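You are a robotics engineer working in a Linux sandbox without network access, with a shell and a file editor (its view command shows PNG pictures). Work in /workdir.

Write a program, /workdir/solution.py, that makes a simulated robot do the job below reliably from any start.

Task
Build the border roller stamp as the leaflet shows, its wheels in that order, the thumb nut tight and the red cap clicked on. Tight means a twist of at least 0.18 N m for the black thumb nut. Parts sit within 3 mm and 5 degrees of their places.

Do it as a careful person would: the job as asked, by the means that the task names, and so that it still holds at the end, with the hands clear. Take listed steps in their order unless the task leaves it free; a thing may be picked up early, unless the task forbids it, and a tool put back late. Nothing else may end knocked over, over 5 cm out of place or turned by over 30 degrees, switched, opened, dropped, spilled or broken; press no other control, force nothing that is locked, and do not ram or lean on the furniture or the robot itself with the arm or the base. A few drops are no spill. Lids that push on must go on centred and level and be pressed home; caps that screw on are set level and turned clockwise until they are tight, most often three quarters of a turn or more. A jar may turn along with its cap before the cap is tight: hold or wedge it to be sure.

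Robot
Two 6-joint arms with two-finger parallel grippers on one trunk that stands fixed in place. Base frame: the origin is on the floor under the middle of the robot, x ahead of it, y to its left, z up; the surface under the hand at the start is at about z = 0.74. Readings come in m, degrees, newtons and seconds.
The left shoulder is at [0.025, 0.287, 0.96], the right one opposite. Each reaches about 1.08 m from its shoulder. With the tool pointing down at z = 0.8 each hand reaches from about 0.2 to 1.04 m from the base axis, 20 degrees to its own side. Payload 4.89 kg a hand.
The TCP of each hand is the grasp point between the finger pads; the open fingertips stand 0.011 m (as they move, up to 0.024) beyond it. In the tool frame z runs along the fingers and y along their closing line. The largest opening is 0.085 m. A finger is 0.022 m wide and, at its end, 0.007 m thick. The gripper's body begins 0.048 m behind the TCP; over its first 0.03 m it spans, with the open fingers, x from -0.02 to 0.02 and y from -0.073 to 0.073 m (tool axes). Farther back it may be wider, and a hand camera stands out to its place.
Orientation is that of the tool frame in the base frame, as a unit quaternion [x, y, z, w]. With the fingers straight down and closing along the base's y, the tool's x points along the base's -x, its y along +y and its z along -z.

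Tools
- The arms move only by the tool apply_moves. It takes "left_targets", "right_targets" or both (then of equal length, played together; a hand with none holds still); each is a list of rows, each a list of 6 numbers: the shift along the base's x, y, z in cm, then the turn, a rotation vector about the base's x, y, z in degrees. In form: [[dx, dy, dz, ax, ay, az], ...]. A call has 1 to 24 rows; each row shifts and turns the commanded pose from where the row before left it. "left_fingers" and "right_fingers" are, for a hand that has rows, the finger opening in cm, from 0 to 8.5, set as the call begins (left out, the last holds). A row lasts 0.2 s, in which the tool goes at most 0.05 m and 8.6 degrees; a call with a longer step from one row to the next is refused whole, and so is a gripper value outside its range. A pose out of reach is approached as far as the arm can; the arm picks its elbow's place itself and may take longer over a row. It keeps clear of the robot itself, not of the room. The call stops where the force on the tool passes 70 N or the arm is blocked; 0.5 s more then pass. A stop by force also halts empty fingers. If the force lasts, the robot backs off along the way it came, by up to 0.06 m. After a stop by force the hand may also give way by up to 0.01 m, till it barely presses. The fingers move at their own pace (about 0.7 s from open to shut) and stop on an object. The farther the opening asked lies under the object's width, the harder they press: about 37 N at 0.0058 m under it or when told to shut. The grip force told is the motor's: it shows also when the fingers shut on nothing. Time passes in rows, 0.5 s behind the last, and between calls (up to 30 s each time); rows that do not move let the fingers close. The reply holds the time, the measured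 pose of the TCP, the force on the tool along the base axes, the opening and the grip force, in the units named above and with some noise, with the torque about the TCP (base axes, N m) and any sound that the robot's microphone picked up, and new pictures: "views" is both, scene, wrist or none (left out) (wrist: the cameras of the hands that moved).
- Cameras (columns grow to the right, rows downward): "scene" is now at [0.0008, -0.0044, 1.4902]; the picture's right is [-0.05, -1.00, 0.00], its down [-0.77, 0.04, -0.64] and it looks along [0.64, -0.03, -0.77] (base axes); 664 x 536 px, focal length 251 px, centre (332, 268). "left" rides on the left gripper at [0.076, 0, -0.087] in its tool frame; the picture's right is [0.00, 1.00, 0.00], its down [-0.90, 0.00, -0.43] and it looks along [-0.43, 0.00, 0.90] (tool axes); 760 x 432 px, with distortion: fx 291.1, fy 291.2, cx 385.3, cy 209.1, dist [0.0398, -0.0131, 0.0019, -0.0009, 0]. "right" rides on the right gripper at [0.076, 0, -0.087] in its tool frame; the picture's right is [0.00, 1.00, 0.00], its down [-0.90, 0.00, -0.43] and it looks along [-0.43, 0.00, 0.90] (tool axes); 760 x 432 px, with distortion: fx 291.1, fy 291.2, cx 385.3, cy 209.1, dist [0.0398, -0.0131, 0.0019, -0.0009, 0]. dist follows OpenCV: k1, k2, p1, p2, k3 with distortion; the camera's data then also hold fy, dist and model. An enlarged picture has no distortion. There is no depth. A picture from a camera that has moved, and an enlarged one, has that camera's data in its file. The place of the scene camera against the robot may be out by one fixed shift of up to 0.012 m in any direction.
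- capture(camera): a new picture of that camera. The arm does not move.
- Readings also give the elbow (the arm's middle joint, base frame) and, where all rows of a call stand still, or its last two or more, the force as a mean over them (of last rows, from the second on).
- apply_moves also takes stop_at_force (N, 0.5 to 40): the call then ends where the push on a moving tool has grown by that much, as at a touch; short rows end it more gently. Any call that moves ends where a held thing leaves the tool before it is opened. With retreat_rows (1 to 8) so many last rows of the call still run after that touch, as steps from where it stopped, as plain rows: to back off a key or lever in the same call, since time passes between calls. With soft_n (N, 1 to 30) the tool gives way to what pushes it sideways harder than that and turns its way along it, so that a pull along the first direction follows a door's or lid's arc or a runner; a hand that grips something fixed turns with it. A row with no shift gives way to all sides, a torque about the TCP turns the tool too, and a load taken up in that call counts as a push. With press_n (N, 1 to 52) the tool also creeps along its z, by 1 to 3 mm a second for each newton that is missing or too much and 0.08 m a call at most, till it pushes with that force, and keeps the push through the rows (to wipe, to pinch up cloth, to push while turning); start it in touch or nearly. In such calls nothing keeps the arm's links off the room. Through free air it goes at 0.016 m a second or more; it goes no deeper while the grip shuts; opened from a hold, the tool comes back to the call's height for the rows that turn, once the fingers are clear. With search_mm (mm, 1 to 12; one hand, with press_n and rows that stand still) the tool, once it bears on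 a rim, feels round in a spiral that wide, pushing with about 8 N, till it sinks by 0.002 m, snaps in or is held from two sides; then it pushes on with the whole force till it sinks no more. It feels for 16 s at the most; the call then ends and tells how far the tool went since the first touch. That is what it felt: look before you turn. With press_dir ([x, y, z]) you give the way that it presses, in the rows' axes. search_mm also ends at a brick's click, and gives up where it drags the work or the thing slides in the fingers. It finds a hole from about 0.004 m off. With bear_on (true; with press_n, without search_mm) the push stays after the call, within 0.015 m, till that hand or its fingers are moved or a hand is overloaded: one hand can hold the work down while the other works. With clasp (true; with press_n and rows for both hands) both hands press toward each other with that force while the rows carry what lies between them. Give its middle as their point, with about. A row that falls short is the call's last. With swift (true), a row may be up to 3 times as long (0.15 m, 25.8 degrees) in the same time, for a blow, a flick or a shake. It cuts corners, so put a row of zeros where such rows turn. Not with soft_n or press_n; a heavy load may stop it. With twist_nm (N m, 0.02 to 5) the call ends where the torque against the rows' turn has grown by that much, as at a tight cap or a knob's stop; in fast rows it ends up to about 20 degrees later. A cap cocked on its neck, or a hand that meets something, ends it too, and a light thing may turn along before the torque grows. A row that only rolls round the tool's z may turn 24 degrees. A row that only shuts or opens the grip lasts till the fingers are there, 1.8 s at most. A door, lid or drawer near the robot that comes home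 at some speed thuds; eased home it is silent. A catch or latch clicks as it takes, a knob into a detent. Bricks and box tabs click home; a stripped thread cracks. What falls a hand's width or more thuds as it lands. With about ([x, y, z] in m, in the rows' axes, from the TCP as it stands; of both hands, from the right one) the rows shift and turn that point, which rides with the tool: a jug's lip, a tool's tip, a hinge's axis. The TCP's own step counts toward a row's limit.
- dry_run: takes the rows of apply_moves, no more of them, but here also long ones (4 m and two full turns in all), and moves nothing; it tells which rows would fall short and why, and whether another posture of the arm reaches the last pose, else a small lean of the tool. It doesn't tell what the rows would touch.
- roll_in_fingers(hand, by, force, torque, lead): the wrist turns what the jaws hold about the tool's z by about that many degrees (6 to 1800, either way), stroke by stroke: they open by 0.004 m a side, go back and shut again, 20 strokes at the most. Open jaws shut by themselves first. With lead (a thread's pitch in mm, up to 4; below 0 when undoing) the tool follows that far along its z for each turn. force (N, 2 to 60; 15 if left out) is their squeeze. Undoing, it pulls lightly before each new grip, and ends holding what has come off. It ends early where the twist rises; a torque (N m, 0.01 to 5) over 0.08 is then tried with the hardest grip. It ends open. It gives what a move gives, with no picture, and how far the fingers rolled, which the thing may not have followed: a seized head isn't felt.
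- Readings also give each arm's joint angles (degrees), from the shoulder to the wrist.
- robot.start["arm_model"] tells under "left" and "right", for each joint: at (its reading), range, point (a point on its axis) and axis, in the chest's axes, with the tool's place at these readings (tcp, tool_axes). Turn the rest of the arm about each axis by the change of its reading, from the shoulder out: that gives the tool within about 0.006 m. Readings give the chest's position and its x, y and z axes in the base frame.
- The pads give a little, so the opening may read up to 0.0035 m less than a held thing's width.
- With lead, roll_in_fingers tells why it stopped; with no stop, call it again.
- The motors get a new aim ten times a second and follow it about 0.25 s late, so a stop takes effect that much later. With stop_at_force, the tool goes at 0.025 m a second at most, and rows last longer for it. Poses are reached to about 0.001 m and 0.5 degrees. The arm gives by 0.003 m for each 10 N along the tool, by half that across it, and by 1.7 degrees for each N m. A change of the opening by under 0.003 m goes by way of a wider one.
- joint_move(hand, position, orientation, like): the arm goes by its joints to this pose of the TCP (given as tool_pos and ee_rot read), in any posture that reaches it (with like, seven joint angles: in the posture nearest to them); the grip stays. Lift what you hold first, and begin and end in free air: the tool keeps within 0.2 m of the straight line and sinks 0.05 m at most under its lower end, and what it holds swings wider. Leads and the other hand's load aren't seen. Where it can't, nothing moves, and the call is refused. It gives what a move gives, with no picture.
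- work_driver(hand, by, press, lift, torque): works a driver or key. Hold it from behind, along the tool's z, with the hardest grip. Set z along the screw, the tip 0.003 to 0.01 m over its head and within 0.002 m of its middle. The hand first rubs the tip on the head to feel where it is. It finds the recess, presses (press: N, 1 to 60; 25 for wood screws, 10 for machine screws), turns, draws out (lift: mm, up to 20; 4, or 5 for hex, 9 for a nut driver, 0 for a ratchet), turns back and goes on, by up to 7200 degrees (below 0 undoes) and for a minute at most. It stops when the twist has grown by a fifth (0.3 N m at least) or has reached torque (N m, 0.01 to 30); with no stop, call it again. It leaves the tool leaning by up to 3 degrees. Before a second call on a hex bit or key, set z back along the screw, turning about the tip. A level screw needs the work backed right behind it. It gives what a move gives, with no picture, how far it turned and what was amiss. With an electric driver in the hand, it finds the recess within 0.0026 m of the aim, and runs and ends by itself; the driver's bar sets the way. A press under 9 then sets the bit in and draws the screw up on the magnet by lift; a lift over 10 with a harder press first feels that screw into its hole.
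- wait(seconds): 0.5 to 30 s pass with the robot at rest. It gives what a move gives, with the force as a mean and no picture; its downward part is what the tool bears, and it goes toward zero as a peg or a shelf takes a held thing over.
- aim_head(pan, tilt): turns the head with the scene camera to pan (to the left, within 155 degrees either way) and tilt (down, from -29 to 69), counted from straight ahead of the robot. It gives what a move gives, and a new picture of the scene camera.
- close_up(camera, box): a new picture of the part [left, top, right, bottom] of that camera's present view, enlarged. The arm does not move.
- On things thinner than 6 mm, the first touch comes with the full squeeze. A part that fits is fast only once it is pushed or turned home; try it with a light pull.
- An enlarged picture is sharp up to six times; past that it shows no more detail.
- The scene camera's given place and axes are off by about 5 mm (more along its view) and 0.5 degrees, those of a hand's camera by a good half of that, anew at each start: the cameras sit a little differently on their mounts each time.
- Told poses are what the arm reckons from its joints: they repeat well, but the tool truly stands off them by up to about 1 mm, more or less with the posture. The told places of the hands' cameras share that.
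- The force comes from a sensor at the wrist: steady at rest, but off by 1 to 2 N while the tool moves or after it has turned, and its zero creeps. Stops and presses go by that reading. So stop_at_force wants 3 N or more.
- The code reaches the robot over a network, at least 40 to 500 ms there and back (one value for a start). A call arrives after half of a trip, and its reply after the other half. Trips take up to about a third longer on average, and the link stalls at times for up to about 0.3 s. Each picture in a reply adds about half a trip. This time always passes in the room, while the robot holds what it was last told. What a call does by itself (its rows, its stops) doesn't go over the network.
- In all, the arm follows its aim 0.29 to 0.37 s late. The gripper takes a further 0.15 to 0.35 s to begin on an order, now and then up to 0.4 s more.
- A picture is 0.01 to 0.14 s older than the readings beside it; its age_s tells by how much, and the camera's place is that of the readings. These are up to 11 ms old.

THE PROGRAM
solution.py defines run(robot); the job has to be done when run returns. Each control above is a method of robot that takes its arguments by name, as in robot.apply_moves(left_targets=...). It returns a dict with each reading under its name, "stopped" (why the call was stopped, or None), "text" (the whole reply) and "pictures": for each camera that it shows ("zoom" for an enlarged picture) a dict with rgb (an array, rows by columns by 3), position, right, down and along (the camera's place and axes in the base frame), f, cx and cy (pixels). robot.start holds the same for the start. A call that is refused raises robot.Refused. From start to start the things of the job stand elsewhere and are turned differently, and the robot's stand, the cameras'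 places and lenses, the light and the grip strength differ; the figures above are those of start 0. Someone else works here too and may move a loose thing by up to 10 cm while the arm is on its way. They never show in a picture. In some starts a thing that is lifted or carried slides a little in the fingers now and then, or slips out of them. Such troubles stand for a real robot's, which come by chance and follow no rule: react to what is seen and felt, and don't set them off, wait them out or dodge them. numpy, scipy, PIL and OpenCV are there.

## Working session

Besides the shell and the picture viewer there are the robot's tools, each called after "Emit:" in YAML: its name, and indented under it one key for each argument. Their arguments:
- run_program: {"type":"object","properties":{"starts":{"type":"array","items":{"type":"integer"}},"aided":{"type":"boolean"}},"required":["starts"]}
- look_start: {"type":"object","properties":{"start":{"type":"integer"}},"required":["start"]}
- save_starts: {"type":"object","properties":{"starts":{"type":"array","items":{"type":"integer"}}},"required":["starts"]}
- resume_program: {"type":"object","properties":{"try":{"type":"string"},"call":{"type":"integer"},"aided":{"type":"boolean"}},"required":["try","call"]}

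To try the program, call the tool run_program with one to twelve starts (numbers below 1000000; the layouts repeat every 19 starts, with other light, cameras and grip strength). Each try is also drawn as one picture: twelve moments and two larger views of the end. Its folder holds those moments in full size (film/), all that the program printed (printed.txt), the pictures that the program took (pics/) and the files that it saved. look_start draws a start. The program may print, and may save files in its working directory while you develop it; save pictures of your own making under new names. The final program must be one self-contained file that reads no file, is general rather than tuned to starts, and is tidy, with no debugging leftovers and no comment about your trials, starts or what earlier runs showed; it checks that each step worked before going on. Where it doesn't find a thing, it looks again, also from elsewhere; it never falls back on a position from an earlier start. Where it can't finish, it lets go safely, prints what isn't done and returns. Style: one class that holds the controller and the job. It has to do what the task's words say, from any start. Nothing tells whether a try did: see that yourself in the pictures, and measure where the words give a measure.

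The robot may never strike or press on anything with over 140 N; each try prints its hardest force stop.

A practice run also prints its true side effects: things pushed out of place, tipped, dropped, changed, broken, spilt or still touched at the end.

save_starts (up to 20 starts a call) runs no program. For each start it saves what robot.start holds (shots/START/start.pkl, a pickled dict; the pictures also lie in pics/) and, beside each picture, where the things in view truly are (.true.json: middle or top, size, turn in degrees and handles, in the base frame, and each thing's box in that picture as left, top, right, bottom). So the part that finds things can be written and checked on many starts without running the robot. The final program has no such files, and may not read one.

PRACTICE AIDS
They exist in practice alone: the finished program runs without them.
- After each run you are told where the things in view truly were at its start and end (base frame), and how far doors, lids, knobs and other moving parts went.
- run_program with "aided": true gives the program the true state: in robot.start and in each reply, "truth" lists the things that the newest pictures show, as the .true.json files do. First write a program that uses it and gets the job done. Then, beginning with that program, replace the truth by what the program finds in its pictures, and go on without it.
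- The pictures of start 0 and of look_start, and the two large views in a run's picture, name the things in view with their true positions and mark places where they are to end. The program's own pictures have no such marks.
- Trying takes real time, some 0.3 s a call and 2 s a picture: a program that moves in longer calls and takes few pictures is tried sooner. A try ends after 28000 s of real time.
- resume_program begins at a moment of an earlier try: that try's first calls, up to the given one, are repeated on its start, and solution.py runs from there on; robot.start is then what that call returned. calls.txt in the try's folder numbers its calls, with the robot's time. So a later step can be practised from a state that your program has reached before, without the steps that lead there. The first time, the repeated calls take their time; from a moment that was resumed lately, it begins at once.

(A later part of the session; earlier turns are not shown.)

View /tmp/m.jpg

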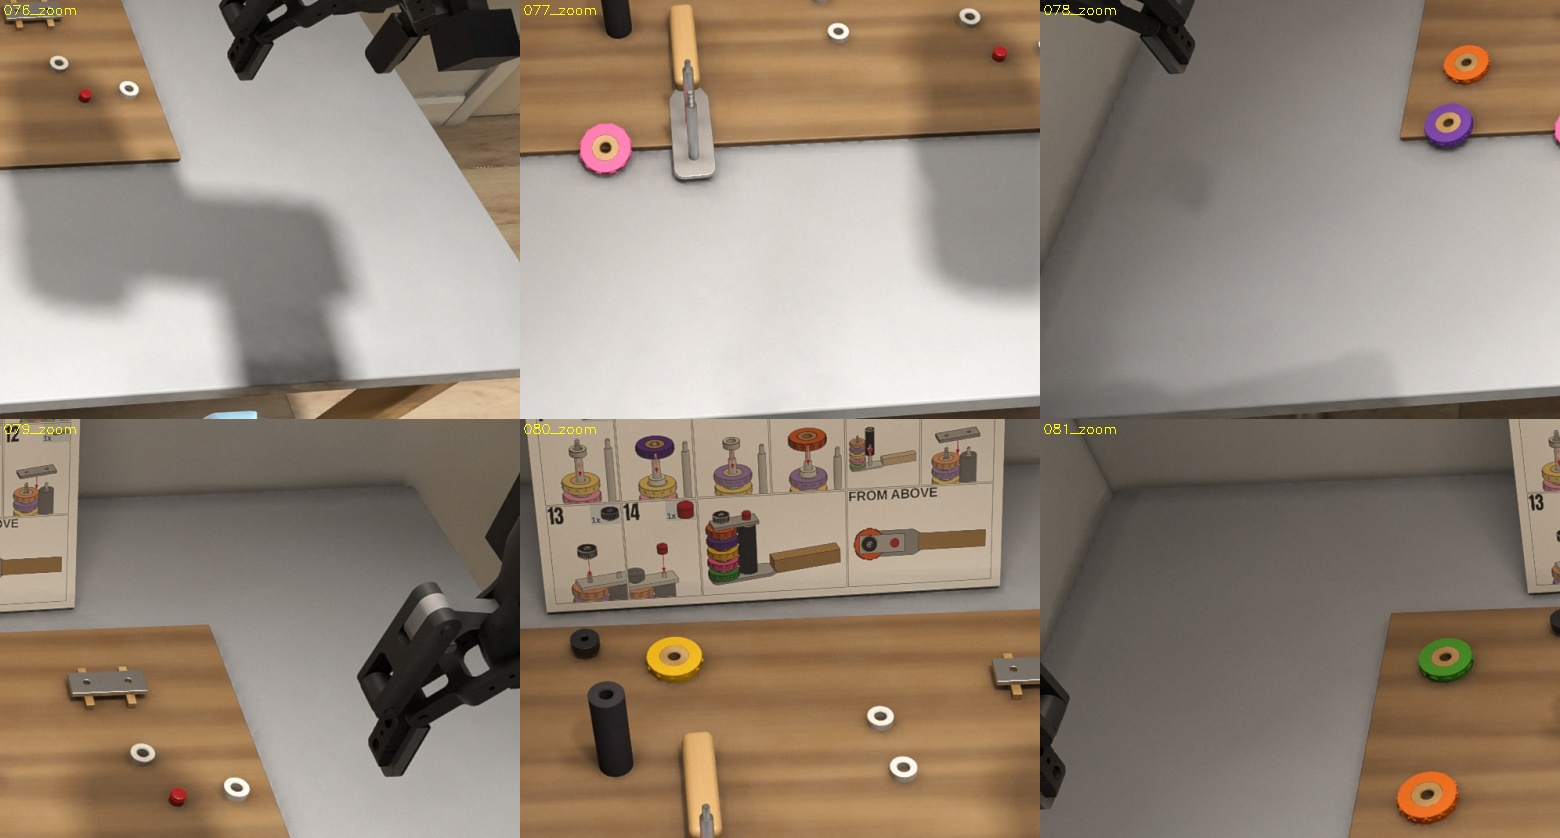

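```bash
cd /workdir && wc -l src/*.py && cat src/a_head.py src/b_geom.py src/c_vision.py
```

```text
  101 src/a_head.py
  223 src/b_geom.py
  116 src/c_vision.py
  227 src/d_find.py
  112 src/e_arm.py
  953 src/f_job.py
 1732 total
"""Builds the border roller stamp with a two-armed robot.

The head camera reads the leaflet and finds the parts roughly. The hand cameras, calibrated on the
spot, measure each part and the frame by fitting their shapes to the edges in enlarged pictures.
Lengths are in metres unless a name says otherwise, and poses are 4 x 4 matrices.
"""
import functools
import itertools
import re
from types import SimpleNamespace

import cv2
import numpy as np
from scipy.optimize import least_squares
from scipy.spatial.distance import cdist
from scipy.spatial.transform import Rotation

MM = 0.001
UP = np.array([0.0, 0.0, 1.0])
FINGERS_DOWN = np.diag([-1.0, 1.0, -1.0])
STILL = [np.zeros(6)]
HANDS = ("left", "right")
SIDE = {"left": 1, "right": -1}
OTHER = {"left": "right", "right": "left"}

TABLE_Z = 0.74
BOARD_Z = TABLE_Z + 9 * MM
HANDY = np.array([0.57, 0.0, BOARD_Z])  # where both hands reach best

# A solid is an upright prism over a rounded rectangle, in mm in its thing's own frame:
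# middle x, y; half length, half width; corner radius; bottom, top; radius of its rims.
SOLIDS = {kind: np.array(rows) * MM for kind, rows in {
    "wheel": [(0, 0, 23.9, 23.9, 23.9, 0, 10, 0.3)],
    "spacer": [(0, 0, 11, 11, 11, 0, 8, 0.6)],
    "roller": [(0, 0, 14.1, 14.1, 14.1, 0, 82, 0.3)],
    "bridge": [(0, 0, 35.8, 13.9, 0.5, 0, 5, 0.2)],
    "nut": [(0, 0, 12.9, 12.9, 12.9, 4, 14, 0.7), (0, 0, 7, 7, 7, 0, 4, 0.3)],
    "cap": [(0, 0, 7, 7, 7, 0, 11, 0.9)],
    "frame": [(132, 0, 53, 12.8, 6, 1, 20.5, 4.7), (26, 0, 47.7, 19.8, 9, 0, 5, 0.5),
              (0, 0, 5, 5, 5, 5, 88.4, 1), (40, 0, 5, 5, 5, 5, 88.4, 1),
              (0, 0, 3, 3, 3, 88.4, 106.2, 1.2), (40, 0, 2.8, 2.8, 2.8, 88.4, 100.2, 0.8)],
    "board": [(0, 0, 160, 340, 1, 0, 9, 0.8),
              (70, -195, 25, 4, 1, 9, 17, 0.5), (70, -235, 25, 4, 1, 9, 17, 0.5)],
    "leaflet": [(0, 0, 210, 150, 0.5, -3, 0, 0.2)],
    "round the leaflet": [(0, 0, 222, 160, 1, -150, 8, 0)],
    "round a hand": [(0, 0, 75, 75, 75, -300, 25, 0), (0, 0, 115, 115, 115, -135, -65, 0)],
    "table": [(0, 0, 400, 650, 1, -40, 0, 0)],
    "walls": [(490, 0, 100, 900, 1, -700, 900, 0), (0, 750, 900, 100, 1, -700, 900, 0),
              (0, -750, 400, 100, 1, -700, 900, 0)],
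}.items()}

# A ring is a circle that shows on a face, in mm: middle x, y, z; radius; the side it faces.
RINGS = {kind: np.array(rows) * MM for kind, rows in {
    "wheel": [(0, 0, 10, 12.8, 1), (0, 0, 10, 6.3, 1), (0, 0, 9, 5.3, 1),
              (0, 0, 0, 12.8, -1), (0, 0, 0, 6.3, -1), (0, 0, 1, 5.3, -1)],
    "spacer": [(0, 0, 8, 6.2, 1), (0, 0, 7, 5.3, 1), (0, 0, 0, 6.2, -1), (0, 0, 1, 5.3, -1)],
    "roller": [(0, 0, 82, 6.2, 1), (0, 0, 81, 5.3, 1), (0, 0, 0, 6.2, -1), (0, 0, 1, 5.3, -1)],
    "bridge": [(-20, 0, 5, 3.5, 1), (20, 0, 5, 3.5, 1), (-20, 0, 0, 3.5, -1), (20, 0, 0, 3.5, -1)],
    "nut": [(0, 0, 14, 4.1, 1), (0, 0, 13, 3.3, 1), (0, 0, 0, 4.1, -1)],
    "cap": [(0, 0, 0, 3.8, -1)],
}.items()}

NECK = (64 * MM, 84 * MM)  # where the frame's plate tapers, which its solids leave out

# How far, in degrees, a thing may be turned about its y or else its x where it has come to rest.
TILTS = {"wheel": (0, 18, 45, 90), "spacer": (0, 25, 47, 90), "roller": (0, 45, 90), "bridge": (0, 12),
         "nut": (0, 35, 60, 90, 140, 180), "cap": (0, 45, 90, 135, 180), "frame": (0,)}
ROLLS = {"bridge": (20, 50, 90), "frame": (-15, 15)}

# Hue and its tolerance in degrees, and the least saturation.
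HUES = {"green": (105, 35, 0.35), "pink": (331, 26, 0.28), "yellow": (51, 15, 0.5),
        "purple": (270, 28, 0.35), "orange": (22, 13, 0.6), "red": (0, 12, 0.5)}
WHEEL_COLOURS = [colour for colour in HUES if colour != "red"]

# Where the fingers take a thing, in mm: its width; the x and z of the place; the tips' reach past it.
GRIPS = {kind: np.array(row) * MM for kind, row in {
    "wheel": (49, 0, 5, 3.2), "spacer": (22, 0, 4, 2.4), "roller": (28, 0, 68, 11),
    "bridge": (28, 0, 2.5, 3), "nut": (26, 0, 9, 6), "cap": (14, 0, 5.5, 3), "frame": (26, 100, 11, 8),
}.items()}

# Where the parts' feet sit on the frame.
SEATS = {kind: np.array(seat) * MM for kind, seat in {
    "wheel": (0, 0, 5), "spacer": (0, 0, 15), "roller": (40, 0, 5),
    "bridge": (20, 0, 88.4), "nut": (0, 0, 93.4), "cap": (40, 0, 93.4),
}.items()}
# The heights of a part's foot on the frame at which it meets its stud, and is past all that may catch it.
ENTRIES = {kind: np.array(heights) * MM for kind, heights in {
    "wheel": (106.2, 82), "spacer": (106.2, 82), "roller": (100.2, 82),
    "bridge": (106.2, 92), "nut": (106.2, 99.3), "cap": (100.2, 95.3),
}.items()}
HOME = 2.5 * MM  # how far above its seat a part may sit
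WHEEL_PITCH = 18 * MM
THREAD_PITCH = 1 * MM
TIGHT_NM = 0.18
SLIP_NM_PER_N = 0.008  # the twist that the fingers can slowly put on the nut, for each newton of grip
PATIENCE_S = 3000

# The tool's yaw and pitch in degrees, and where the wheel then is in the camera's frame.
CALIBRATION_VIEWS = ((0, 0, 0, -0.03, 0.24), (70, 0, 0.11, -0.02, 0.24), (70, 20, 0, -0.09, 0.24),
                     (0, 0, 0, 0, 0.38), (0, -20, 0, 0.02, 0.27), (-70, 0, -0.11, -0.02, 0.24),
                     (-110, 0, 0, -0.03, 0.24))


# ---------------------------------------------------------------------------------- geometry

def pose_of(position=(0, 0, 0), rotation=np.eye(3)):
    pose = np.eye(4)
    pose[:3, :3], pose[:3, 3] = rotation, position
    return pose


def inverse(pose):
    return pose_of(-pose[:3, :3].T @ pose[:3, 3], pose[:3, :3].T)


def carry(pose, points):
    """Points given in the frame of a pose, expressed in the frame that the pose is given in."""
    return np.asarray(points) @ pose[:3, :3].T + pose[:3, 3]


def shifted(pose, shift):
    return pose_of(pose[:3, 3] + shift, pose[:3, :3])


def unit(vectors):
    return vectors / np.maximum(np.linalg.norm(vectors, axis=-1, keepdims=True), 1e-12)


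def turn(axis, degrees):
    return cv2.Rodrigues(unit(np.asarray(axis, float)) * np.radians(degrees))[0]


def angle_between(a, b):
    return np.degrees(np.arctan2(np.linalg.norm(np.cross(a, b)), np.dot(a, b)))


def swing(a, b):
    """The shortest rotation that takes direction a to direction b."""
    axis = np.cross(a, b)
    if np.linalg.norm(axis) < 1e-9:
        axis = np.cross(a, np.eye(3)[np.argmin(np.abs(a))])
    return turn(axis, angle_between(a, b))


def turned_about(pose, point, rotation):
    return pose_of(point + rotation @ (pose[:3, 3] - point), rotation @ pose[:3, :3])


def nudge(twist):
    """The pose for a rotation vector in radians followed by a shift."""
    return pose_of(twist[3:], Rotation.from_rotvec(twist[:3]).as_matrix())


def rotation_between(a, b):
    """The rotation vector, in degrees, that turns pose a as pose b is turned."""
    return np.degrees(cv2.Rodrigues(b[:3, :3] @ a[:3, :3].T)[0].ravel())


def spin_between(a, b):
    return np.linalg.norm(rotation_between(a, b))


def tilt_of(pose):
    return angle_between(pose[:3, 2], UP)


def levelled(pose, pivot):
    """The pose set upright about a point that is given in its own frame."""
    return turned_about(pose, carry(pose, pivot), swing(pose[:3, 2], UP))


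def middle_of(thing):
    return carry(thing.pose, thing.shape.middle)


def posed(things):
    return [(thing.pose, thing.shape.solids) for thing in things]


def outline_distance(solid, xy):
    """Signed distance from points to the outline of a solid, seen along its z."""
    over = np.abs(xy - solid[:2]) - (solid[2:4] - solid[4])
    return np.linalg.norm(np.maximum(over, 0), axis=-1) + np.minimum(over.max(-1), 0) - solid[4]


def outline(solid, spacing):
    """Points round the outline of a solid, and the outward normals there."""
    xy, normals = rounded_rectangle(*solid[2:5], spacing)
    return solid[:2] + xy, normals


@functools.lru_cache(maxsize=None)
def rounded_rectangle(half_length, half_width, radius, spacing):
    core = np.array([half_length, half_width]) - radius
    count = int(np.clip(np.pi / 2 * radius / spacing, 1 if core.any() else 4, 16))
    points, normals = [], []
    corners = np.array([(1, 1), (-1, 1), (-1, -1), (1, -1), (1, 1)]) * core
    for k in range(4):
        straight = int(np.linalg.norm(corners[k + 1] - corners[k]) / spacing)
        share = np.r_[np.zeros(count), (np.arange(straight) + 0.5) / max(straight, 1)]
        angles = (k + np.r_[(np.arange(count) + 0.5) / count, np.ones(straight)]) * np.pi / 2
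        normals.append(np.c_[np.cos(angles), np.sin(angles)])
        points.append(corners[k] + share[:, None] * (corners[k + 1] - corners[k]))
    normals = np.vstack(normals)
    return np.vstack(points) + radius * normals, normals


def with_z(xy, z):
    points = np.empty((len(xy), 3))
    points[:, :2], points[:, 2] = xy, z
    return points


def surface(solid, spacing):
    """Points all over a solid."""
    xy = outline(solid, spacing)[0]
    heights = np.linspace(solid[5], solid[6], int((solid[6] - solid[5]) / spacing) + 2)
    shares = np.arange(0, 1, spacing / min(solid[2:4]))
    return np.vstack([with_z(xy, z) for z in heights] + [
        with_z(solid[:2] + share * (xy - solid[:2]), z) for share in shares for z in solid[5:7]])


def shape_of(kind, mounted=()):
    """A thing's solids, rings and surface points, with those of the parts that are mounted on it."""
    solids, rings = SOLIDS[kind], RINGS.get(kind, np.zeros((0, 5)))
    for part in mounted:
        x, _, z = part.seat
        solids = np.vstack([solids, part.shape.solids + (x, 0, 0, 0, 0, z, z, 0)])
        rings = np.vstack([rings, part.shape.rings + (x, 0, z, 0, 0)])
    low = np.c_[solids[:, :2] - solids[:, 2:4], solids[:, 5]].min(0)
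    high = np.c_[solids[:, :2] + solids[:, 2:4], solids[:, 6]].max(0)
    spacing = np.clip(max(high - low) / 30, 0.8 * MM, 2.5 * MM)
    return SimpleNamespace(kind=kind, solids=solids, rings=rings, spacing=spacing,
                           points=np.vstack([surface(solid, 3 * spacing) for solid in solids]),
                           size=high - low, middle=(low + high) / 2, is_round=bool(high[0] == high[1]))


def clearance(points, obstacles):
    """How far, sideways, the points keep from all posed solids that they don't pass over."""
    least = np.inf
    for pose, solids in obstacles:
        local = carry(inverse(pose), points)
        for solid in solids:
            beside = local[(local[:, 2] > solid[5] - MM) & (local[:, 2] < solid[6] + MM), :2]
            least = min(least, outline_distance(solid, beside).min(initial=np.inf))
    return least


def tops_near(solids, points, distance):
    """The heights of the tops of those posed solids that come that near to some points, sideways."""
    return [pose[2, 3] + solid[6] for pose, solid in solids
            if outline_distance(solid, carry(inverse(pose), points)[:, :2]).min() < distance]


def hidden(points, eye, solids, margin=-0.2 * MM):
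    """Which points lie behind one of the solids, as seen from the eye."""
    rays = eye - points
    climb = np.where(np.abs(rays[:, 2]) < 1e-9, 1e-9, rays[:, 2])
    run = np.maximum((rays[:, :2] ** 2).sum(1), 1e-12)
    behind = np.zeros(len(points), bool)
    for solid in solids:
        grown = margin - 0.35 * solid[7]
        ends = (np.array([[solid[5] - grown], [solid[6] + grown]]) - points[:, 2]) / climb
        enter, leave = np.clip(np.sort(ends, 0), 0, 1)
        nearest = np.clip(((solid[:2] - points[:, :2]) * rays[:, :2]).sum(1) / run, enter, leave)
        passed = points[:, :2] + np.array([enter, nearest, leave])[..., None] * rays[:, :2]
        behind |= (leave > enter) & (outline_distance(solid, passed).min(0) < grown)
    return behind


def solid_edges(solid, eye, spacing):
    """Yields the points, tangents and weight of each edge of a solid that faces the eye."""
    xy, normals = outline(solid, spacing)
    bevel = solid[7]
    sideways = with_z(normals, 0.0)
    tangents = with_z(normals[:, ::-1] * (-1, 1), 0.0)
    for z, sign in ((solid[5], -1), (solid[6], 1)):
        core = with_z(xy - bevel * normals, z - sign * bevel)
        view = unit(eye - core)
        side, face = (view * sideways).sum(1, keepdims=True), sign * view[:, 2:]
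        rim = ((side > 0) != (face > 0))[:, 0]
        bulge = unit(np.abs(face) * sideways + np.abs(side) * sign * UP)
        yield (core + bevel * bulge)[rim], tangents[rim], 1.0
        if bevel < 1.2 * MM:
            crease = ((side > 0) & (face > 0))[:, 0]
            yield (core + bevel * unit(sideways + sign * UP))[crease], tangents[crease], 0.3
    facing = ((eye[:2] - xy) * normals).sum(1)
    heights = np.arange(solid[5] + bevel + spacing / 2, solid[6] - bevel, spacing)
    for k in np.flatnonzero((facing > 0) != np.roll(facing > 0, 1)):
        share = facing[k] / (facing[k] - facing[k - 1])
        normal = unit(normals[k] + share * (normals[k - 1] - normals[k]))
        flank = xy[k] + solid[4] * (normal - normals[k])
        yield with_z(np.tile(flank, (len(heights), 1)), heights), np.tile(UP, (len(heights), 1)), 1.0


def covered(view, points):
    """Which points a view cannot show."""
    blocked = ~in_picture(view, points)
    for pose, solids in view.covers:
        local = inverse(pose)
        blocked |= hidden(carry(local, points), carry(local, view.pose[:3, 3]), solids, 0.8 * MM)
    return blocked


def visible_edges(shape, pose, view, whole=False):
    """Edge points of a shape that show in a view: points and tangents in its frame, and weights.

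    With whole, only those that the shape itself hides are left out.
    """
    eye = carry(inverse(pose), view.pose[:3, 3])
    edges = [edge for solid in shape.solids for edge in solid_edges(solid, eye, shape.spacing)]
    for x, y, z, radius, side in shape.rings:
        if unit(eye - (x, y, z))[2] * np.sign(side) > 0.3:
            xy, normals = outline(np.array([x, y, radius, radius, radius]), min(shape.spacing, MM))
            edges.append((with_z(xy, z), with_z(normals[:, ::-1] * (-1, 1), 0.0), 0.7))
    points, tangents = (np.vstack([edge[k] for edge in edges]) for k in (0, 1))
    weights = np.concatenate([np.full(len(edge[0]), edge[2]) for edge in edges])
    lifted = points + np.where(weights[:, None] == 0.7, 3 * MM * unit(eye - points), 0)
    keep = ~hidden(lifted, eye, shape.solids)
    if shape.kind == "frame":
        keep &= (points[:, 0] < NECK[0]) | (points[:, 0] > NECK[1])
    if not whole:
        keep &= ~covered(view, carry(pose, points))
    return points[keep], tangents[keep], weights[keep]


# ---------------------------------------------------------------------------------- pictures

def view_of(picture, correction=np.eye(4), covers=()):
    """A picture as a pinhole view. Covers are the posed solids that are known to block it."""
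    rgb, f, cx, cy = np.asarray(picture["rgb"], np.uint8), picture["f"], picture["cx"], picture["cy"]
    if picture.get("dist") is not None:
        matrix = np.array([[f, 0, cx], [0, f, cy], [0, 0, 1]])
        rgb = cv2.undistort(rgb, matrix, np.array(picture["dist"], float))
    axes = Rotation.from_matrix(np.c_[picture["right"], picture["down"], picture["along"]])
    told = pose_of(picture["position"], axes.as_matrix())
    tone = cv2.GaussianBlur(np.log(rgb.astype(np.float32) + 20), (0, 0), 0.8)
    return SimpleNamespace(rgb=rgb, tone=tone, f=f, centre=np.array([cx, cy]) - 0.5, told=told,
                           pose=told @ correction, covers=list(covers))


def project(view, points):
    local = (np.asarray(points) - view.pose[:3, 3]) @ view.pose[:3, :3]
    return view.centre + view.f * local[..., :2] / np.maximum(local[..., 2:], 1e-3)


def in_picture(view, points, border=3):
    pixels = project(view, points)
    return ((pixels > border) & (pixels < np.array(view.rgb.shape[1::-1]) - 1 - border)).all(-1)


def pixel_size(view, point):
    return max((point - view.pose[:3, 3]) @ view.pose[:3, 2], 0.02) / view.f


def sample(view, image, points):
    """The image's values at a two-dimensional array of points in space."""
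    pixels = np.clip(project(view, points), -1e4, 1e4).astype(np.float32)
    return cv2.remap(image, pixels, None, cv2.INTER_LINEAR, borderMode=cv2.BORDER_REPLICATE)


def edge_hits(view, points, tangents, reach):
    """Looks across each expected edge; gives the normals, and the edges' offsets and clearness."""
    normals = unit(np.cross(tangents, points - view.pose[:3, 3]))
    step = 0.8 * pixel_size(view, points.mean(0))
    count = int(reach / step) + 4
    across = points[:, None] + np.arange(-count, count + 1)[:, None] * step * normals[:, None]
    strips = [sample(view, view.tone, across + k * step * tangents[:, None]) for k in (-2, 0, 2)]
    profile = np.mean(strips, axis=0)
    askew = np.linalg.norm(strips[2] - strips[0], axis=2)[:, 2:-2]
    slope = np.linalg.norm(profile[:, 2:] - profile[:, :-2], axis=2)
    before, here, after = slope[:, :-2], slope[:, 1:-1], slope[:, 2:]
    grain = np.clip(3.5 * np.percentile(slope, 20), 0.025, 0.06)
    peaks = np.where((here > before) & (here >= after) & (here > askew), here, 0)
    rows, best = np.arange(len(points))[:, None], np.argsort(-peaks, axis=1)[:, :5]
    fraction = 0.5 * (before - after) / np.minimum(before - 2 * here + after, -1e-9)
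    offsets = (best + np.clip(fraction[rows, best], -0.5, 0.5) + 2 - count) * step
    strength = peaks[rows, best]
    rank = np.sqrt(strength / np.maximum(strength[:, :1], 1e-6))
    return normals, offsets, strength ** 4 / (strength ** 4 + grain ** 4) * (0.5 + 0.5 * rank)


def fit(shape, pose, views, slack, reach=2.5 * MM, prior=None):
    """Fits a shape to the edges in some views; gives its pose and the share of its edges found.

    Slack is how far it may be from the prior pose (the first guess, if none is given): degrees
    about x, y and z, then mm along them. In the share, edges of rare directions count for more.
    """
    prior = pose if prior is None else prior
    stiffness = np.diag(1 / np.r_[np.radians(slack[:3]), np.array(slack[3:]) * MM] ** 2)
    support = 0.0
    for span in (reach, reach / 2, 0.0):
        start, pivot = pose, carry(pose, shape.middle)
        found = []
        for view in views:
            points, tangents, weights = visible_edges(shape, pose, view)
            if len(points) >= 10:
                placed, blur = carry(pose, points), max(0.7 * pixel_size(view, pivot), 0.16 * MM)
                hits = edge_hits(view, placed, tangents @ pose[:3, :3].T, span + 5 * blur)
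                found.append((points, weights, np.full(len(points), blur), *hits))
        if not found:
            return pose, 0.0
        points, weights, blur, normals, offsets, clearness = map(np.concatenate, zip(*found))
        for width in np.linspace(span / 2, span / 5, 6):
            placed, pivot = carry(pose, points), carry(pose, shape.middle)
            misses = offsets - ((placed - carry(start, points)) * normals).sum(1, keepdims=True)
            spread = np.hypot(blur, width)
            pull = clearness * np.exp(-0.5 * (misses / spread[:, None]) ** 2)
            total = pull.sum(1) + 1e-9
            trust = weights * total / (total + 0.15) / (3 * spread) ** 2
            slopes = np.c_[np.cross(placed - pivot, normals), normals]
            drift = np.r_[Rotation.from_matrix(pose[:3, :3] @ prior[:3, :3].T).as_rotvec(),
                          pivot - carry(prior, shape.middle)]
            twist = np.linalg.solve((slopes.T * trust) @ slopes + stiffness,
                                    slopes.T @ (trust * (pull * misses).sum(1) / total)
                                    - stiffness @ drift)
            pose = shifted(turned_about(pose, pivot, nudge(twist)[:3, :3]), twist[3:])
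        matched = (clearness * np.exp(-0.5 * (misses / (2 * blur[:, None])) ** 2)).max(1)
        spread = (normals.T * weights) @ normals / weights.sum() + 0.1 * np.eye(3)
        shares = weights * (normals * np.linalg.solve(spread, normals.T).T).sum(1)
        support = float(matched @ shares / shares.sum())
    return pose, support


def camera_correction(told_poses, sightings):
    """A camera's true pose in its told frame, from sightings of one point; also the worst miss."""
    def misses(values):
        rows = []
        for told, seen in zip(told_poses, sightings):
            miss = carry(inverse(told @ nudge(values[:6])), values[6:]) - seen
            rows.append(miss - 0.9 * (miss @ unit(seen)) * unit(seen))
        return np.array(rows)

    def cost(values):
        return np.r_[misses(values).ravel() / (0.12 * MM),
                     values[:3] / np.radians(0.4), values[3:6] / (4 * MM)]

    first = np.r_[np.zeros(6), carry(told_poses[0], sightings[0])]
    values = least_squares(cost, first, x_scale=MM).x
    return nudge(values[:6]), np.linalg.norm(misses(values), axis=1).max()
```

```bash
cd /workdir && cat src/d_find.py src/e_arm.py
```

```text
# ---------------------------------------------------------------------------------- finding

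def on_level(view, points, z):
    """Where the lines of sight through some points meet the height z."""
    eye = view.pose[:3, 3]
    return eye + (points - eye) * (z - eye[2]) / (points[..., 2:] - eye[2])


def level_grid(low, high, step, z):
    """Points that cover a level rectangle, x down the rows and y along them."""
    x, y = (np.arange(a, b + step / 2, step) for a, b in zip(low, high))
    return np.stack(np.broadcast_arrays(x[:, None], y, z), -1)


def top_view(views, low, high, step=0.7 * MM):
    """Joins views taken from one place into one that looks straight down on the table."""
    grid = level_grid(low, high, step, TABLE_Z)
    rgb, inner = np.zeros(grid.shape, np.float32), np.zeros(grid.shape[:2], np.float32)
    for view in views:
        rows, columns = (np.bartlett(size) for size in view.rgb.shape[:2])
        weight = sample(view, np.outer(rows, columns).astype(np.float32), grid) ** 2 + 1e-12
        rgb += weight[..., None] * sample(view, view.rgb, grid)
        inner += weight
    eye = views[0].pose[:3, 3]
    cy, cx = (eye[:2] - low) / step + 0.5
    return view_of({"rgb": rgb / inner[..., None], "f": (eye[2] - TABLE_Z) / step, "cx": cx, "cy": cy,
                    "position": eye, "right": (0, 1, 0), "down": (1, 0, 0), "along": -UP},
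                   covers=views[0].covers)


def colour_mask(colour, rgb):
    """Which pixels of a patch can be of that colour; greys are judged against the whole patch."""
    hue, saturation, value = cv2.split(cv2.cvtColor(rgb.astype(np.float32), cv2.COLOR_RGB2HSV))
    if colour in HUES:
        middle, tolerance, least = HUES[colour]
        glare = np.interp(value, (200, 250), (0.0, 0.6))
        return (np.abs((hue - middle + 180) % 360 - 180) < tolerance) & (saturation > least * (1 - glare))
    if colour == "black":
        return (value < min(0.75 * np.percentile(value, 70), 125)) & (saturation * value < 24)
    if colour == "wood":
        return (np.abs(hue - 33) < 17) & (saturation > 0.2)
    return (saturation < 0.36) & (value > 0.3 * np.median(value))


def skin(shape, pose, view):
    """Points just inside the outline of a shape's first solid, which show its colour."""
    solid = shape.solids[0]
    xy, normals = outline(solid, 3 * MM)
    middle = (solid[5] + solid[6]) / 2
    face = solid[6] - MM if carry(inverse(pose), view.pose[:3, 3])[2] > middle else solid[5] + MM
    return carry(pose, np.vstack([with_z(xy - 2.5 * MM * normals, z) for z in (face, middle)]))


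def colour_share(thing, pose, view):
    """How much of a thing's skin has its colour, were it in that pose; a half, if none of it shows."""
    points, middle = skin(thing.shape, pose, view), carry(pose, thing.shape.middle)
    unseen = covered(view, points)
    around = level_grid(middle[:2] - 0.04, middle[:2] + 0.04, 3 * MM, middle[2]).reshape(-1, 3)
    mask = colour_mask(thing.colour, sample(view, view.rgb, np.vstack([points, around])[None]))
    return np.average(np.where(unseen, 0.5, mask[0, :len(points)]), weights=np.where(unseen, 0.15, 1.0))


def resting_rotations(shape, fineness, rolls):
    """The ways in which a shape may lie, closely enough spaced for its outline to be matched."""
    leans = [turn((0, 1, 0), tilt) for tilt in TILTS[shape.kind]]
    for lean in leans + [turn((1, 0, 0), roll) for roll in rolls]:
        upright = abs(lean[2, 2])
        length = 0.02 if shape.is_round and upright > 0.01 else max(shape.size)
        count = 4 * int(fineness * np.clip(5 * length, 0.08, 0.5))
        for yaw in [0] if shape.is_round and upright > 0.99 else np.arange(count) * 360 / count:
            yield turn(UP, yaw) @ lean


def resting_pose(shape, rotation, spot):
    """The pose of a shape that lies on a spot, its middle above that."""
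    height = -((shape.points - shape.middle) @ rotation[2]).min()
    return pose_of(spot + height * UP - rotation @ shape.middle, rotation)


def edge_layers(view, grid, thing):
    """At each point of a level grid: an edge's doubled direction as x and y, and the thing's colour."""
    step = grid[1, 0, 0] - grid[0, 0, 0]
    tone = np.mean([sample(view, view.tone, grid + (x, y, 0)) for x, y
                    in itertools.product((-step / 4, step / 4), repeat=2)], axis=0)
    down, along = (cv2.Sobel(tone, -1, *order, scale=1 / 8) for order in ((0, 1), (1, 0)))
    edges = ((down + 1j * along) ** 2).sum(2)
    edges /= np.abs(edges) + 0.05 ** 2
    level = grid[0, 0, 2]
    lift = max(thing.shape.size[2] - 0.014, np.clip(level - BOARD_Z, 0.0, 0.011))
    sparse = on_level(view, grid[::2, ::2], level + lift)
    blind = covered(view, sparse.reshape(-1, 3)).reshape(sparse.shape[:2])
    clear = cv2.resize(blind.astype(np.float32), grid.shape[1::-1]) < 0.2
    coloured = colour_mask(thing.colour, sample(view, view.rgb, grid))
    return np.float32(np.dstack([edges.real, edges.imag, coloured]) * clear[..., None])


def matches(thing, view, spot, radius, fineness, rolls=()):
    """Slides a thing round a spot in each way that it may lie; yields the best scores and poses."""
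    shape = thing.shape
    step = max(min(max(shape.size), 0.08) / fineness, 1.3 * pixel_size(view, spot), radius / 70)
    poses = [resting_pose(shape, rotation, spot) for rotation in resting_rotations(shape, fineness, rolls)]

    def cells(points):
        return (on_level(view, points, spot[2]) - spot)[:, :2] / step

    half = int(max(np.abs(cells(carry(pose, shape.points))).max() for pose in poses)) + 4
    slide = int(radius / step) + 1
    reach = (half + slide) * step
    layers = edge_layers(view, level_grid(spot[:2] - reach, spot[:2] + reach, step, spot[2]), thing)
    if (np.linalg.norm(layers[..., :2], axis=2) * layers[..., 2] > 0.4).sum() < 12:
        return
    for pose in poses:
        points, tangents, weights = visible_edges(shape, pose, view, whole=True)
        edge, inside = cells(carry(pose, points)), cells(skin(shape, pose, view))
        across = -(unit(cells(carry(pose, points + MM * tangents)) - edge) @ (1, 1j)) ** 2
        across *= weights / weights.sum()
        template = np.zeros((2 * half + 1, 2 * half + 1, 3), np.float32)
        for layer, (where, values) in enumerate(((edge, across.real), (edge, across.imag),
                                                 (inside, 0.4 / len(inside)))):
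            np.add.at(template[..., layer], tuple(np.rint(where.T + half).astype(int)), values)
        scores = cv2.matchTemplate(layers, template, cv2.TM_CCORR)
        peaks = np.argwhere(scores == cv2.dilate(scores, np.ones((15, 15))))
        for peak in peaks[np.argsort(-scores[tuple(peaks.T)])[:3]]:
            yield scores[tuple(peak)], shifted(pose, np.r_[(peak - slide) * step, 0])


def ranked(found):
    """The poses of some matches, the best first; and those of them that are upright."""
    poses = [pose for _, pose in sorted(found, key=lambda match: -match[0])]
    return poses, [pose for pose in poses if pose[2, 2] > 0.99]


def best_of(fits):
    return max(fits, key=lambda pose_and_support: pose_and_support[1])


def plausibility(thing, pose, view):
    """From 0 to 1: whether enough of a thing would show in that pose, and in its own colour."""
    shown, whole = (visible_edges(thing.shape, pose, view, whole)[2].sum() for whole in (False, True))
    return min(1.0, shown / whole / 0.5) * min(1.0, colour_share(thing, pose, view) / 0.5)


def search(thing, views, spot, radius):
    """The best pose of a thing that lies near a spot, and how well the views support it."""
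    found, level = ranked(matches(thing, views[0], spot, radius, 45, ROLLS.get(thing.kind, ())))
    reach = min(max(thing.shape.size) / 12, 5 * MM)
    best = None, 0.0
    for pose, lean in [(pose, 0.3) for pose in level[:1]] + [(pose, 8) for pose in level[:1] + found[:5]]:
        pose, support = fit(thing.shape, pose, views, (lean, lean, 8, 6, 6, 5), reach)
        if support > 0.4:
            pose, support = fit(thing.shape, pose, views, (lean, lean, 3, 3, 3, 3), reach / 2)
        support *= plausibility(thing, pose, views[0])
        if support > best[1] + 0.01:
            best = pose, support
    return best


def likely_spots(thing, view, low, high):
    """Yields the places in a level rectangle where a view may show such a thing, the best first."""
    radius = 0.12 * (view.pose[2, 3] - TABLE_Z)
    middles = level_grid(low + radius, high, 2 * radius, BOARD_Z).reshape(-1, 3)
    found, level = ranked(match for spot in middles for match in matches(thing, view, spot, radius, 28))
    given = []
    for pose in level[:3] + found:
        xy = carry(pose, thing.shape.middle)[:2]
        if all(np.linalg.norm(xy - other) > 0.018 for other in given):
            given.append(xy)
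            yield xy


def find_board(view):
    """The pose in which the board's outline holds the most of its warm colour, or None."""
    shape, step, found = shape_of("board"), 3 * MM, []
    window = np.int32(shape.size[1::-1] / step).tolist()
    for yaw in range(-10, 11):
        grid = level_grid((0.3, -0.6), (1.1, 0.6), step, TABLE_Z) @ turn(UP, yaw).T
        rgb = sample(view, view.rgb, grid)
        warmth = np.uint8(np.clip(100 + 130 * np.log((rgb[..., 0] + 5.0) / (rgb[..., 2] + 5.0)), 0, 255))
        wood = cv2.threshold(warmth, 0, 1, cv2.THRESH_OTSU)[1]
        shares = cv2.blur(np.float32(wood), window, borderType=cv2.BORDER_CONSTANT)
        found.append((shares.max(), pose_of(grid.reshape(-1, 3)[shares.argmax()], turn(UP, yaw))))
    share, pose = max(found, key=lambda match: match[0])
    return fit(shape, pose, [view], (0.01, 0.01, 3, 10, 10, 0.01), 10 * MM)[0] if share > 0.55 else None


def find_leaflet(view, board):
    """The pose of the leaflet, the light sheet that leans behind the board, or None."""
    shape = shape_of("leaflet")
    xy, normals = outline(shape.solids[0], 20 * MM)
    xy, normals = xy[normals[:, 1] > -0.5], normals[normals[:, 1] > -0.5]
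    shifts = level_grid((0.2, -0.2), (0.34, 0.2), 4 * MM, 0.0).reshape(-1, 1, 3) @ board[:3, :3].T
    found = []
    for yaw, lift in itertools.product(range(-4, 5), (-3 * MM, 4 * MM, 11 * MM)):
        rotation = board[:3, :3] @ turn(UP, yaw - 90) @ turn((1, 0, 0), 60)
        pose = resting_pose(shape, rotation, board[:3, 3] + lift * UP)
        paper, beside = (sample(view, view.tone, carry(pose, with_z(xy + out * normals, 0)) + shifts)
                         for out in (-3.5 * MM, 3.5 * MM))
        scores = np.tanh((paper - beside).mean(2) / 0.1).mean(1)
        found.append((scores.max(), shifted(pose, shifts[scores.argmax(), 0])))
    score, pose = max(found, key=lambda match: match[0])
    return pose if score > 0.5 else None


def read_wheel_order(view, leaflet):
    """The wheels' colours in the leaflet's steps 2, 4, 6, 8 and 10, or None if they are unclear."""
    def print_at(x, y, half_width, half_height):
        grid = level_grid((x - half_width, y - half_height), (x + half_width, y + half_height), 1, 0)
        return sample(view, view.rgb, carry(leaflet, grid * MM)).reshape(-1, 3)

    paper = np.median(print_at(0, 0, 200, 140), axis=0)
    hues = []
    for row, column in (divmod(step - 1, 6) for step in (2, 4, 6, 8, 10)):
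        icon = print_at(-146 + 67 * column, 108 - 86 * row, 11, 8) / paper
        vivid = np.median(icon[np.argsort(np.ptp(icon, axis=1))[-50:]], axis=0)
        hue, saturation, _ = cv2.cvtColor(np.float32([[vivid]]), cv2.COLOR_RGB2HSV)[0, 0]
        if saturation < 0.2:
            return None
        hues.append(hue)

    def misfit(order):
        return np.linalg.norm([(hue - HUES[colour][0] + 180) % 360 - 180
                               for hue, colour in zip(hues, order)])

    order = min(itertools.permutations(WHEEL_COLOURS), key=misfit)
    return order if misfit(order) < 50 else None


# ---------------------------------------------------------------------------------- arm and gripper

def arm_of(start, hand):
    """The joints of an arm, in the base frame, as they stand at the start."""
    model = start["arm_model"][hand]
    chest = pose_of(start["chest position"], np.transpose(start["chest axes"]))
    at, limits, points, axes = (np.array(model[key])[np.any(model["axis"], axis=1)]
                                for key in ("at", "range", "point", "axis"))
    tool = pose_of(model["tcp"], Rotation.from_matrix(np.transpose(model["tool_axes"])).as_matrix())
    return SimpleNamespace(at=at, limits=limits, points=carry(chest, points),
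                           axes=axes @ chest[:3, :3].T, tool=chest @ tool)


def posture(arm, angles):
    """The tool's pose, the joints' points and axes, and points along the forearm and wrist."""
    move, points, axes = np.eye(4), [], []
    for point, axis, change in zip(arm.points, arm.axes, angles - arm.at):
        points.append(carry(move, point))
        axes.append(move[:3, :3] @ axis)
        move = turned_about(move, points[-1], turn(axes[-1], change))
    corners = np.array(points[2:5] + [points[4] + axes[4] * (axes[4] @ (points[5] - points[4])), points[5]])
    return SimpleNamespace(angles=angles, tool=move @ arm.tool, points=np.array(points), axes=np.array(axes),
                           links=np.linspace(corners[:-1], corners[1:], 6).reshape(-1, 3))


def reaching(arm, tool, folded=180):
    """The posture in which an arm easily reaches a pose, its elbow bent less than folded; or None."""
    angles = arm.at
    for _ in range(20):
        now = posture(arm, angles)
        miss = np.r_[tool[:3, 3] - now.tool[:3, 3], np.radians(rotation_between(now.tool, tool))]
        if np.linalg.norm(miss) < 1e-4:
            within = ((angles > arm.limits[:, 0]) & (angles < arm.limits[:, 1])).all()
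            return now if within and 18 < abs(angles[2]) < folded and 25 < abs(angles[4]) < 155 else None
        slopes = np.c_[np.cross(now.axes, now.tool[:3, 3] - now.points), now.axes].T
        change = np.degrees(np.linalg.lstsq(slopes, miss, rcond=1e-4)[0])
        angles = angles + change * min(1.0, 25 / max(np.abs(change[:5]).max(), abs(change[5]) / 4))
        angles[5] = (angles[5] + 180) % 360 - 180
    return None


def fingertip(gap):
    """How far the fingertips stand beyond the TCP at an opening."""
    return MM * np.interp(gap / MM, (0, 14, 28, 40, 50, 60, 70, 85),
                          (23.8, 24.4, 23.6, 22.5, 20.8, 18.9, 16.1, 10.8))


@functools.lru_cache(maxsize=None)
def gripper(gap_mm):
    """The solids and surface points of fingers, body, wrist and camera, in the tool's frame."""
    tip, inner = fingertip(gap_mm * MM) / MM, gap_mm / 2
    fingers = [(0, side * (inner + thick / 2), half, thick / 2, 0.5, tip - back, tip - front, 0)
               for half, thick, back, front in ((11, 7, 19, 0), (11, 14, 38, 19), (20, 32, 72, 38))
               for side in (1, -1)]
    solids = MM * np.array(fingers + [(0, 0, 22, 75, 2, -100, -45, 0), (0, 0, 48, 48, 48, -300, -75, 0),
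                                      (72, 0, 40, 30, 2, -130, -70, 0)])
    spacings = MM * np.array([3, 3, 6, 6, 8, 8, 4, 14, 9])
    return SimpleNamespace(solids=solids[:7], points=np.vstack(list(map(surface, solids, spacings))))


def gripper_points(tool, *gaps):
    return carry(tool, np.vstack([gripper(round(gap / MM)).points for gap in gaps]))


def grip_width(kind, yaw):
    return 2 * SOLIDS[kind][0, 2] if kind == "bridge" and yaw % 180 else GRIPS[kind][0]


def grip_pose(kind, yaw, pitch):
    """The tool's pose in the frame of a thing that it grips."""
    _, x, z, depth = GRIPS[kind]
    rotation = turn(UP, yaw) @ turn((0, 1, 0), pitch) @ FINGERS_DOWN
    return pose_of((x, 0, z), rotation) @ pose_of((0, 0, depth - fingertip(grip_width(kind, yaw))))


def between_fingers(thing, pose):
    """A thing's pose in the tool's frame once the fingers have squared and centred it."""
    _, x, z, _ = GRIPS[thing.kind]
    closing, axis = np.array([0.0, 1.0, 0.0]), unit(pose[:3, 2] * (1, 0, 1))
    rotations = [np.c_[np.cross(closing, axis), closing, axis] @ turn(UP, yaw)
                 for yaw in ((0,) if thing.shape.is_round else (0, 90, 180, 270))]
    rotation = max(rotations, key=lambda rotation: rotation[:, 0] @ pose[:3, 0])
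    return pose_of(carry(pose, (x, 0, z)) * (1, 0, 1) - rotation @ (x, 0, z), rotation)


def rows_along(path, stride=0.049, twist=8.4):
    """Rows for apply_moves that lead through poses, in steps of at most that length and angle."""
    rows = []
    for a, b in zip(path, path[1:]):
        shift, rotation = b[:3, 3] - a[:3, 3], rotation_between(a, b)
        count = int(np.ceil(max(np.linalg.norm(shift) / stride, np.linalg.norm(rotation) / twist, 1)))
        rows += [np.r_[100 * shift, rotation] / count] * count
    return rows


def screw_rows(angle, pace):
    """Rows for apply_moves that turn clockwise and follow the nut's thread down."""
    return [(0, 0, -100 * THREAD_PITCH * pace / 360, 0, 0, -pace)] * round(angle / pace)


def cheapest(options, penalty):
    """The option with the least sum of its own cost, its first item, and its penalty; or None."""
    best, least = None, np.inf
    for option in sorted(options, key=lambda option: option[0]):
        if option[0] >= least:
            break
        total = option[0] + penalty(*option[1:])
        if total < least:
            best, least = option[1:], total
    return best
```

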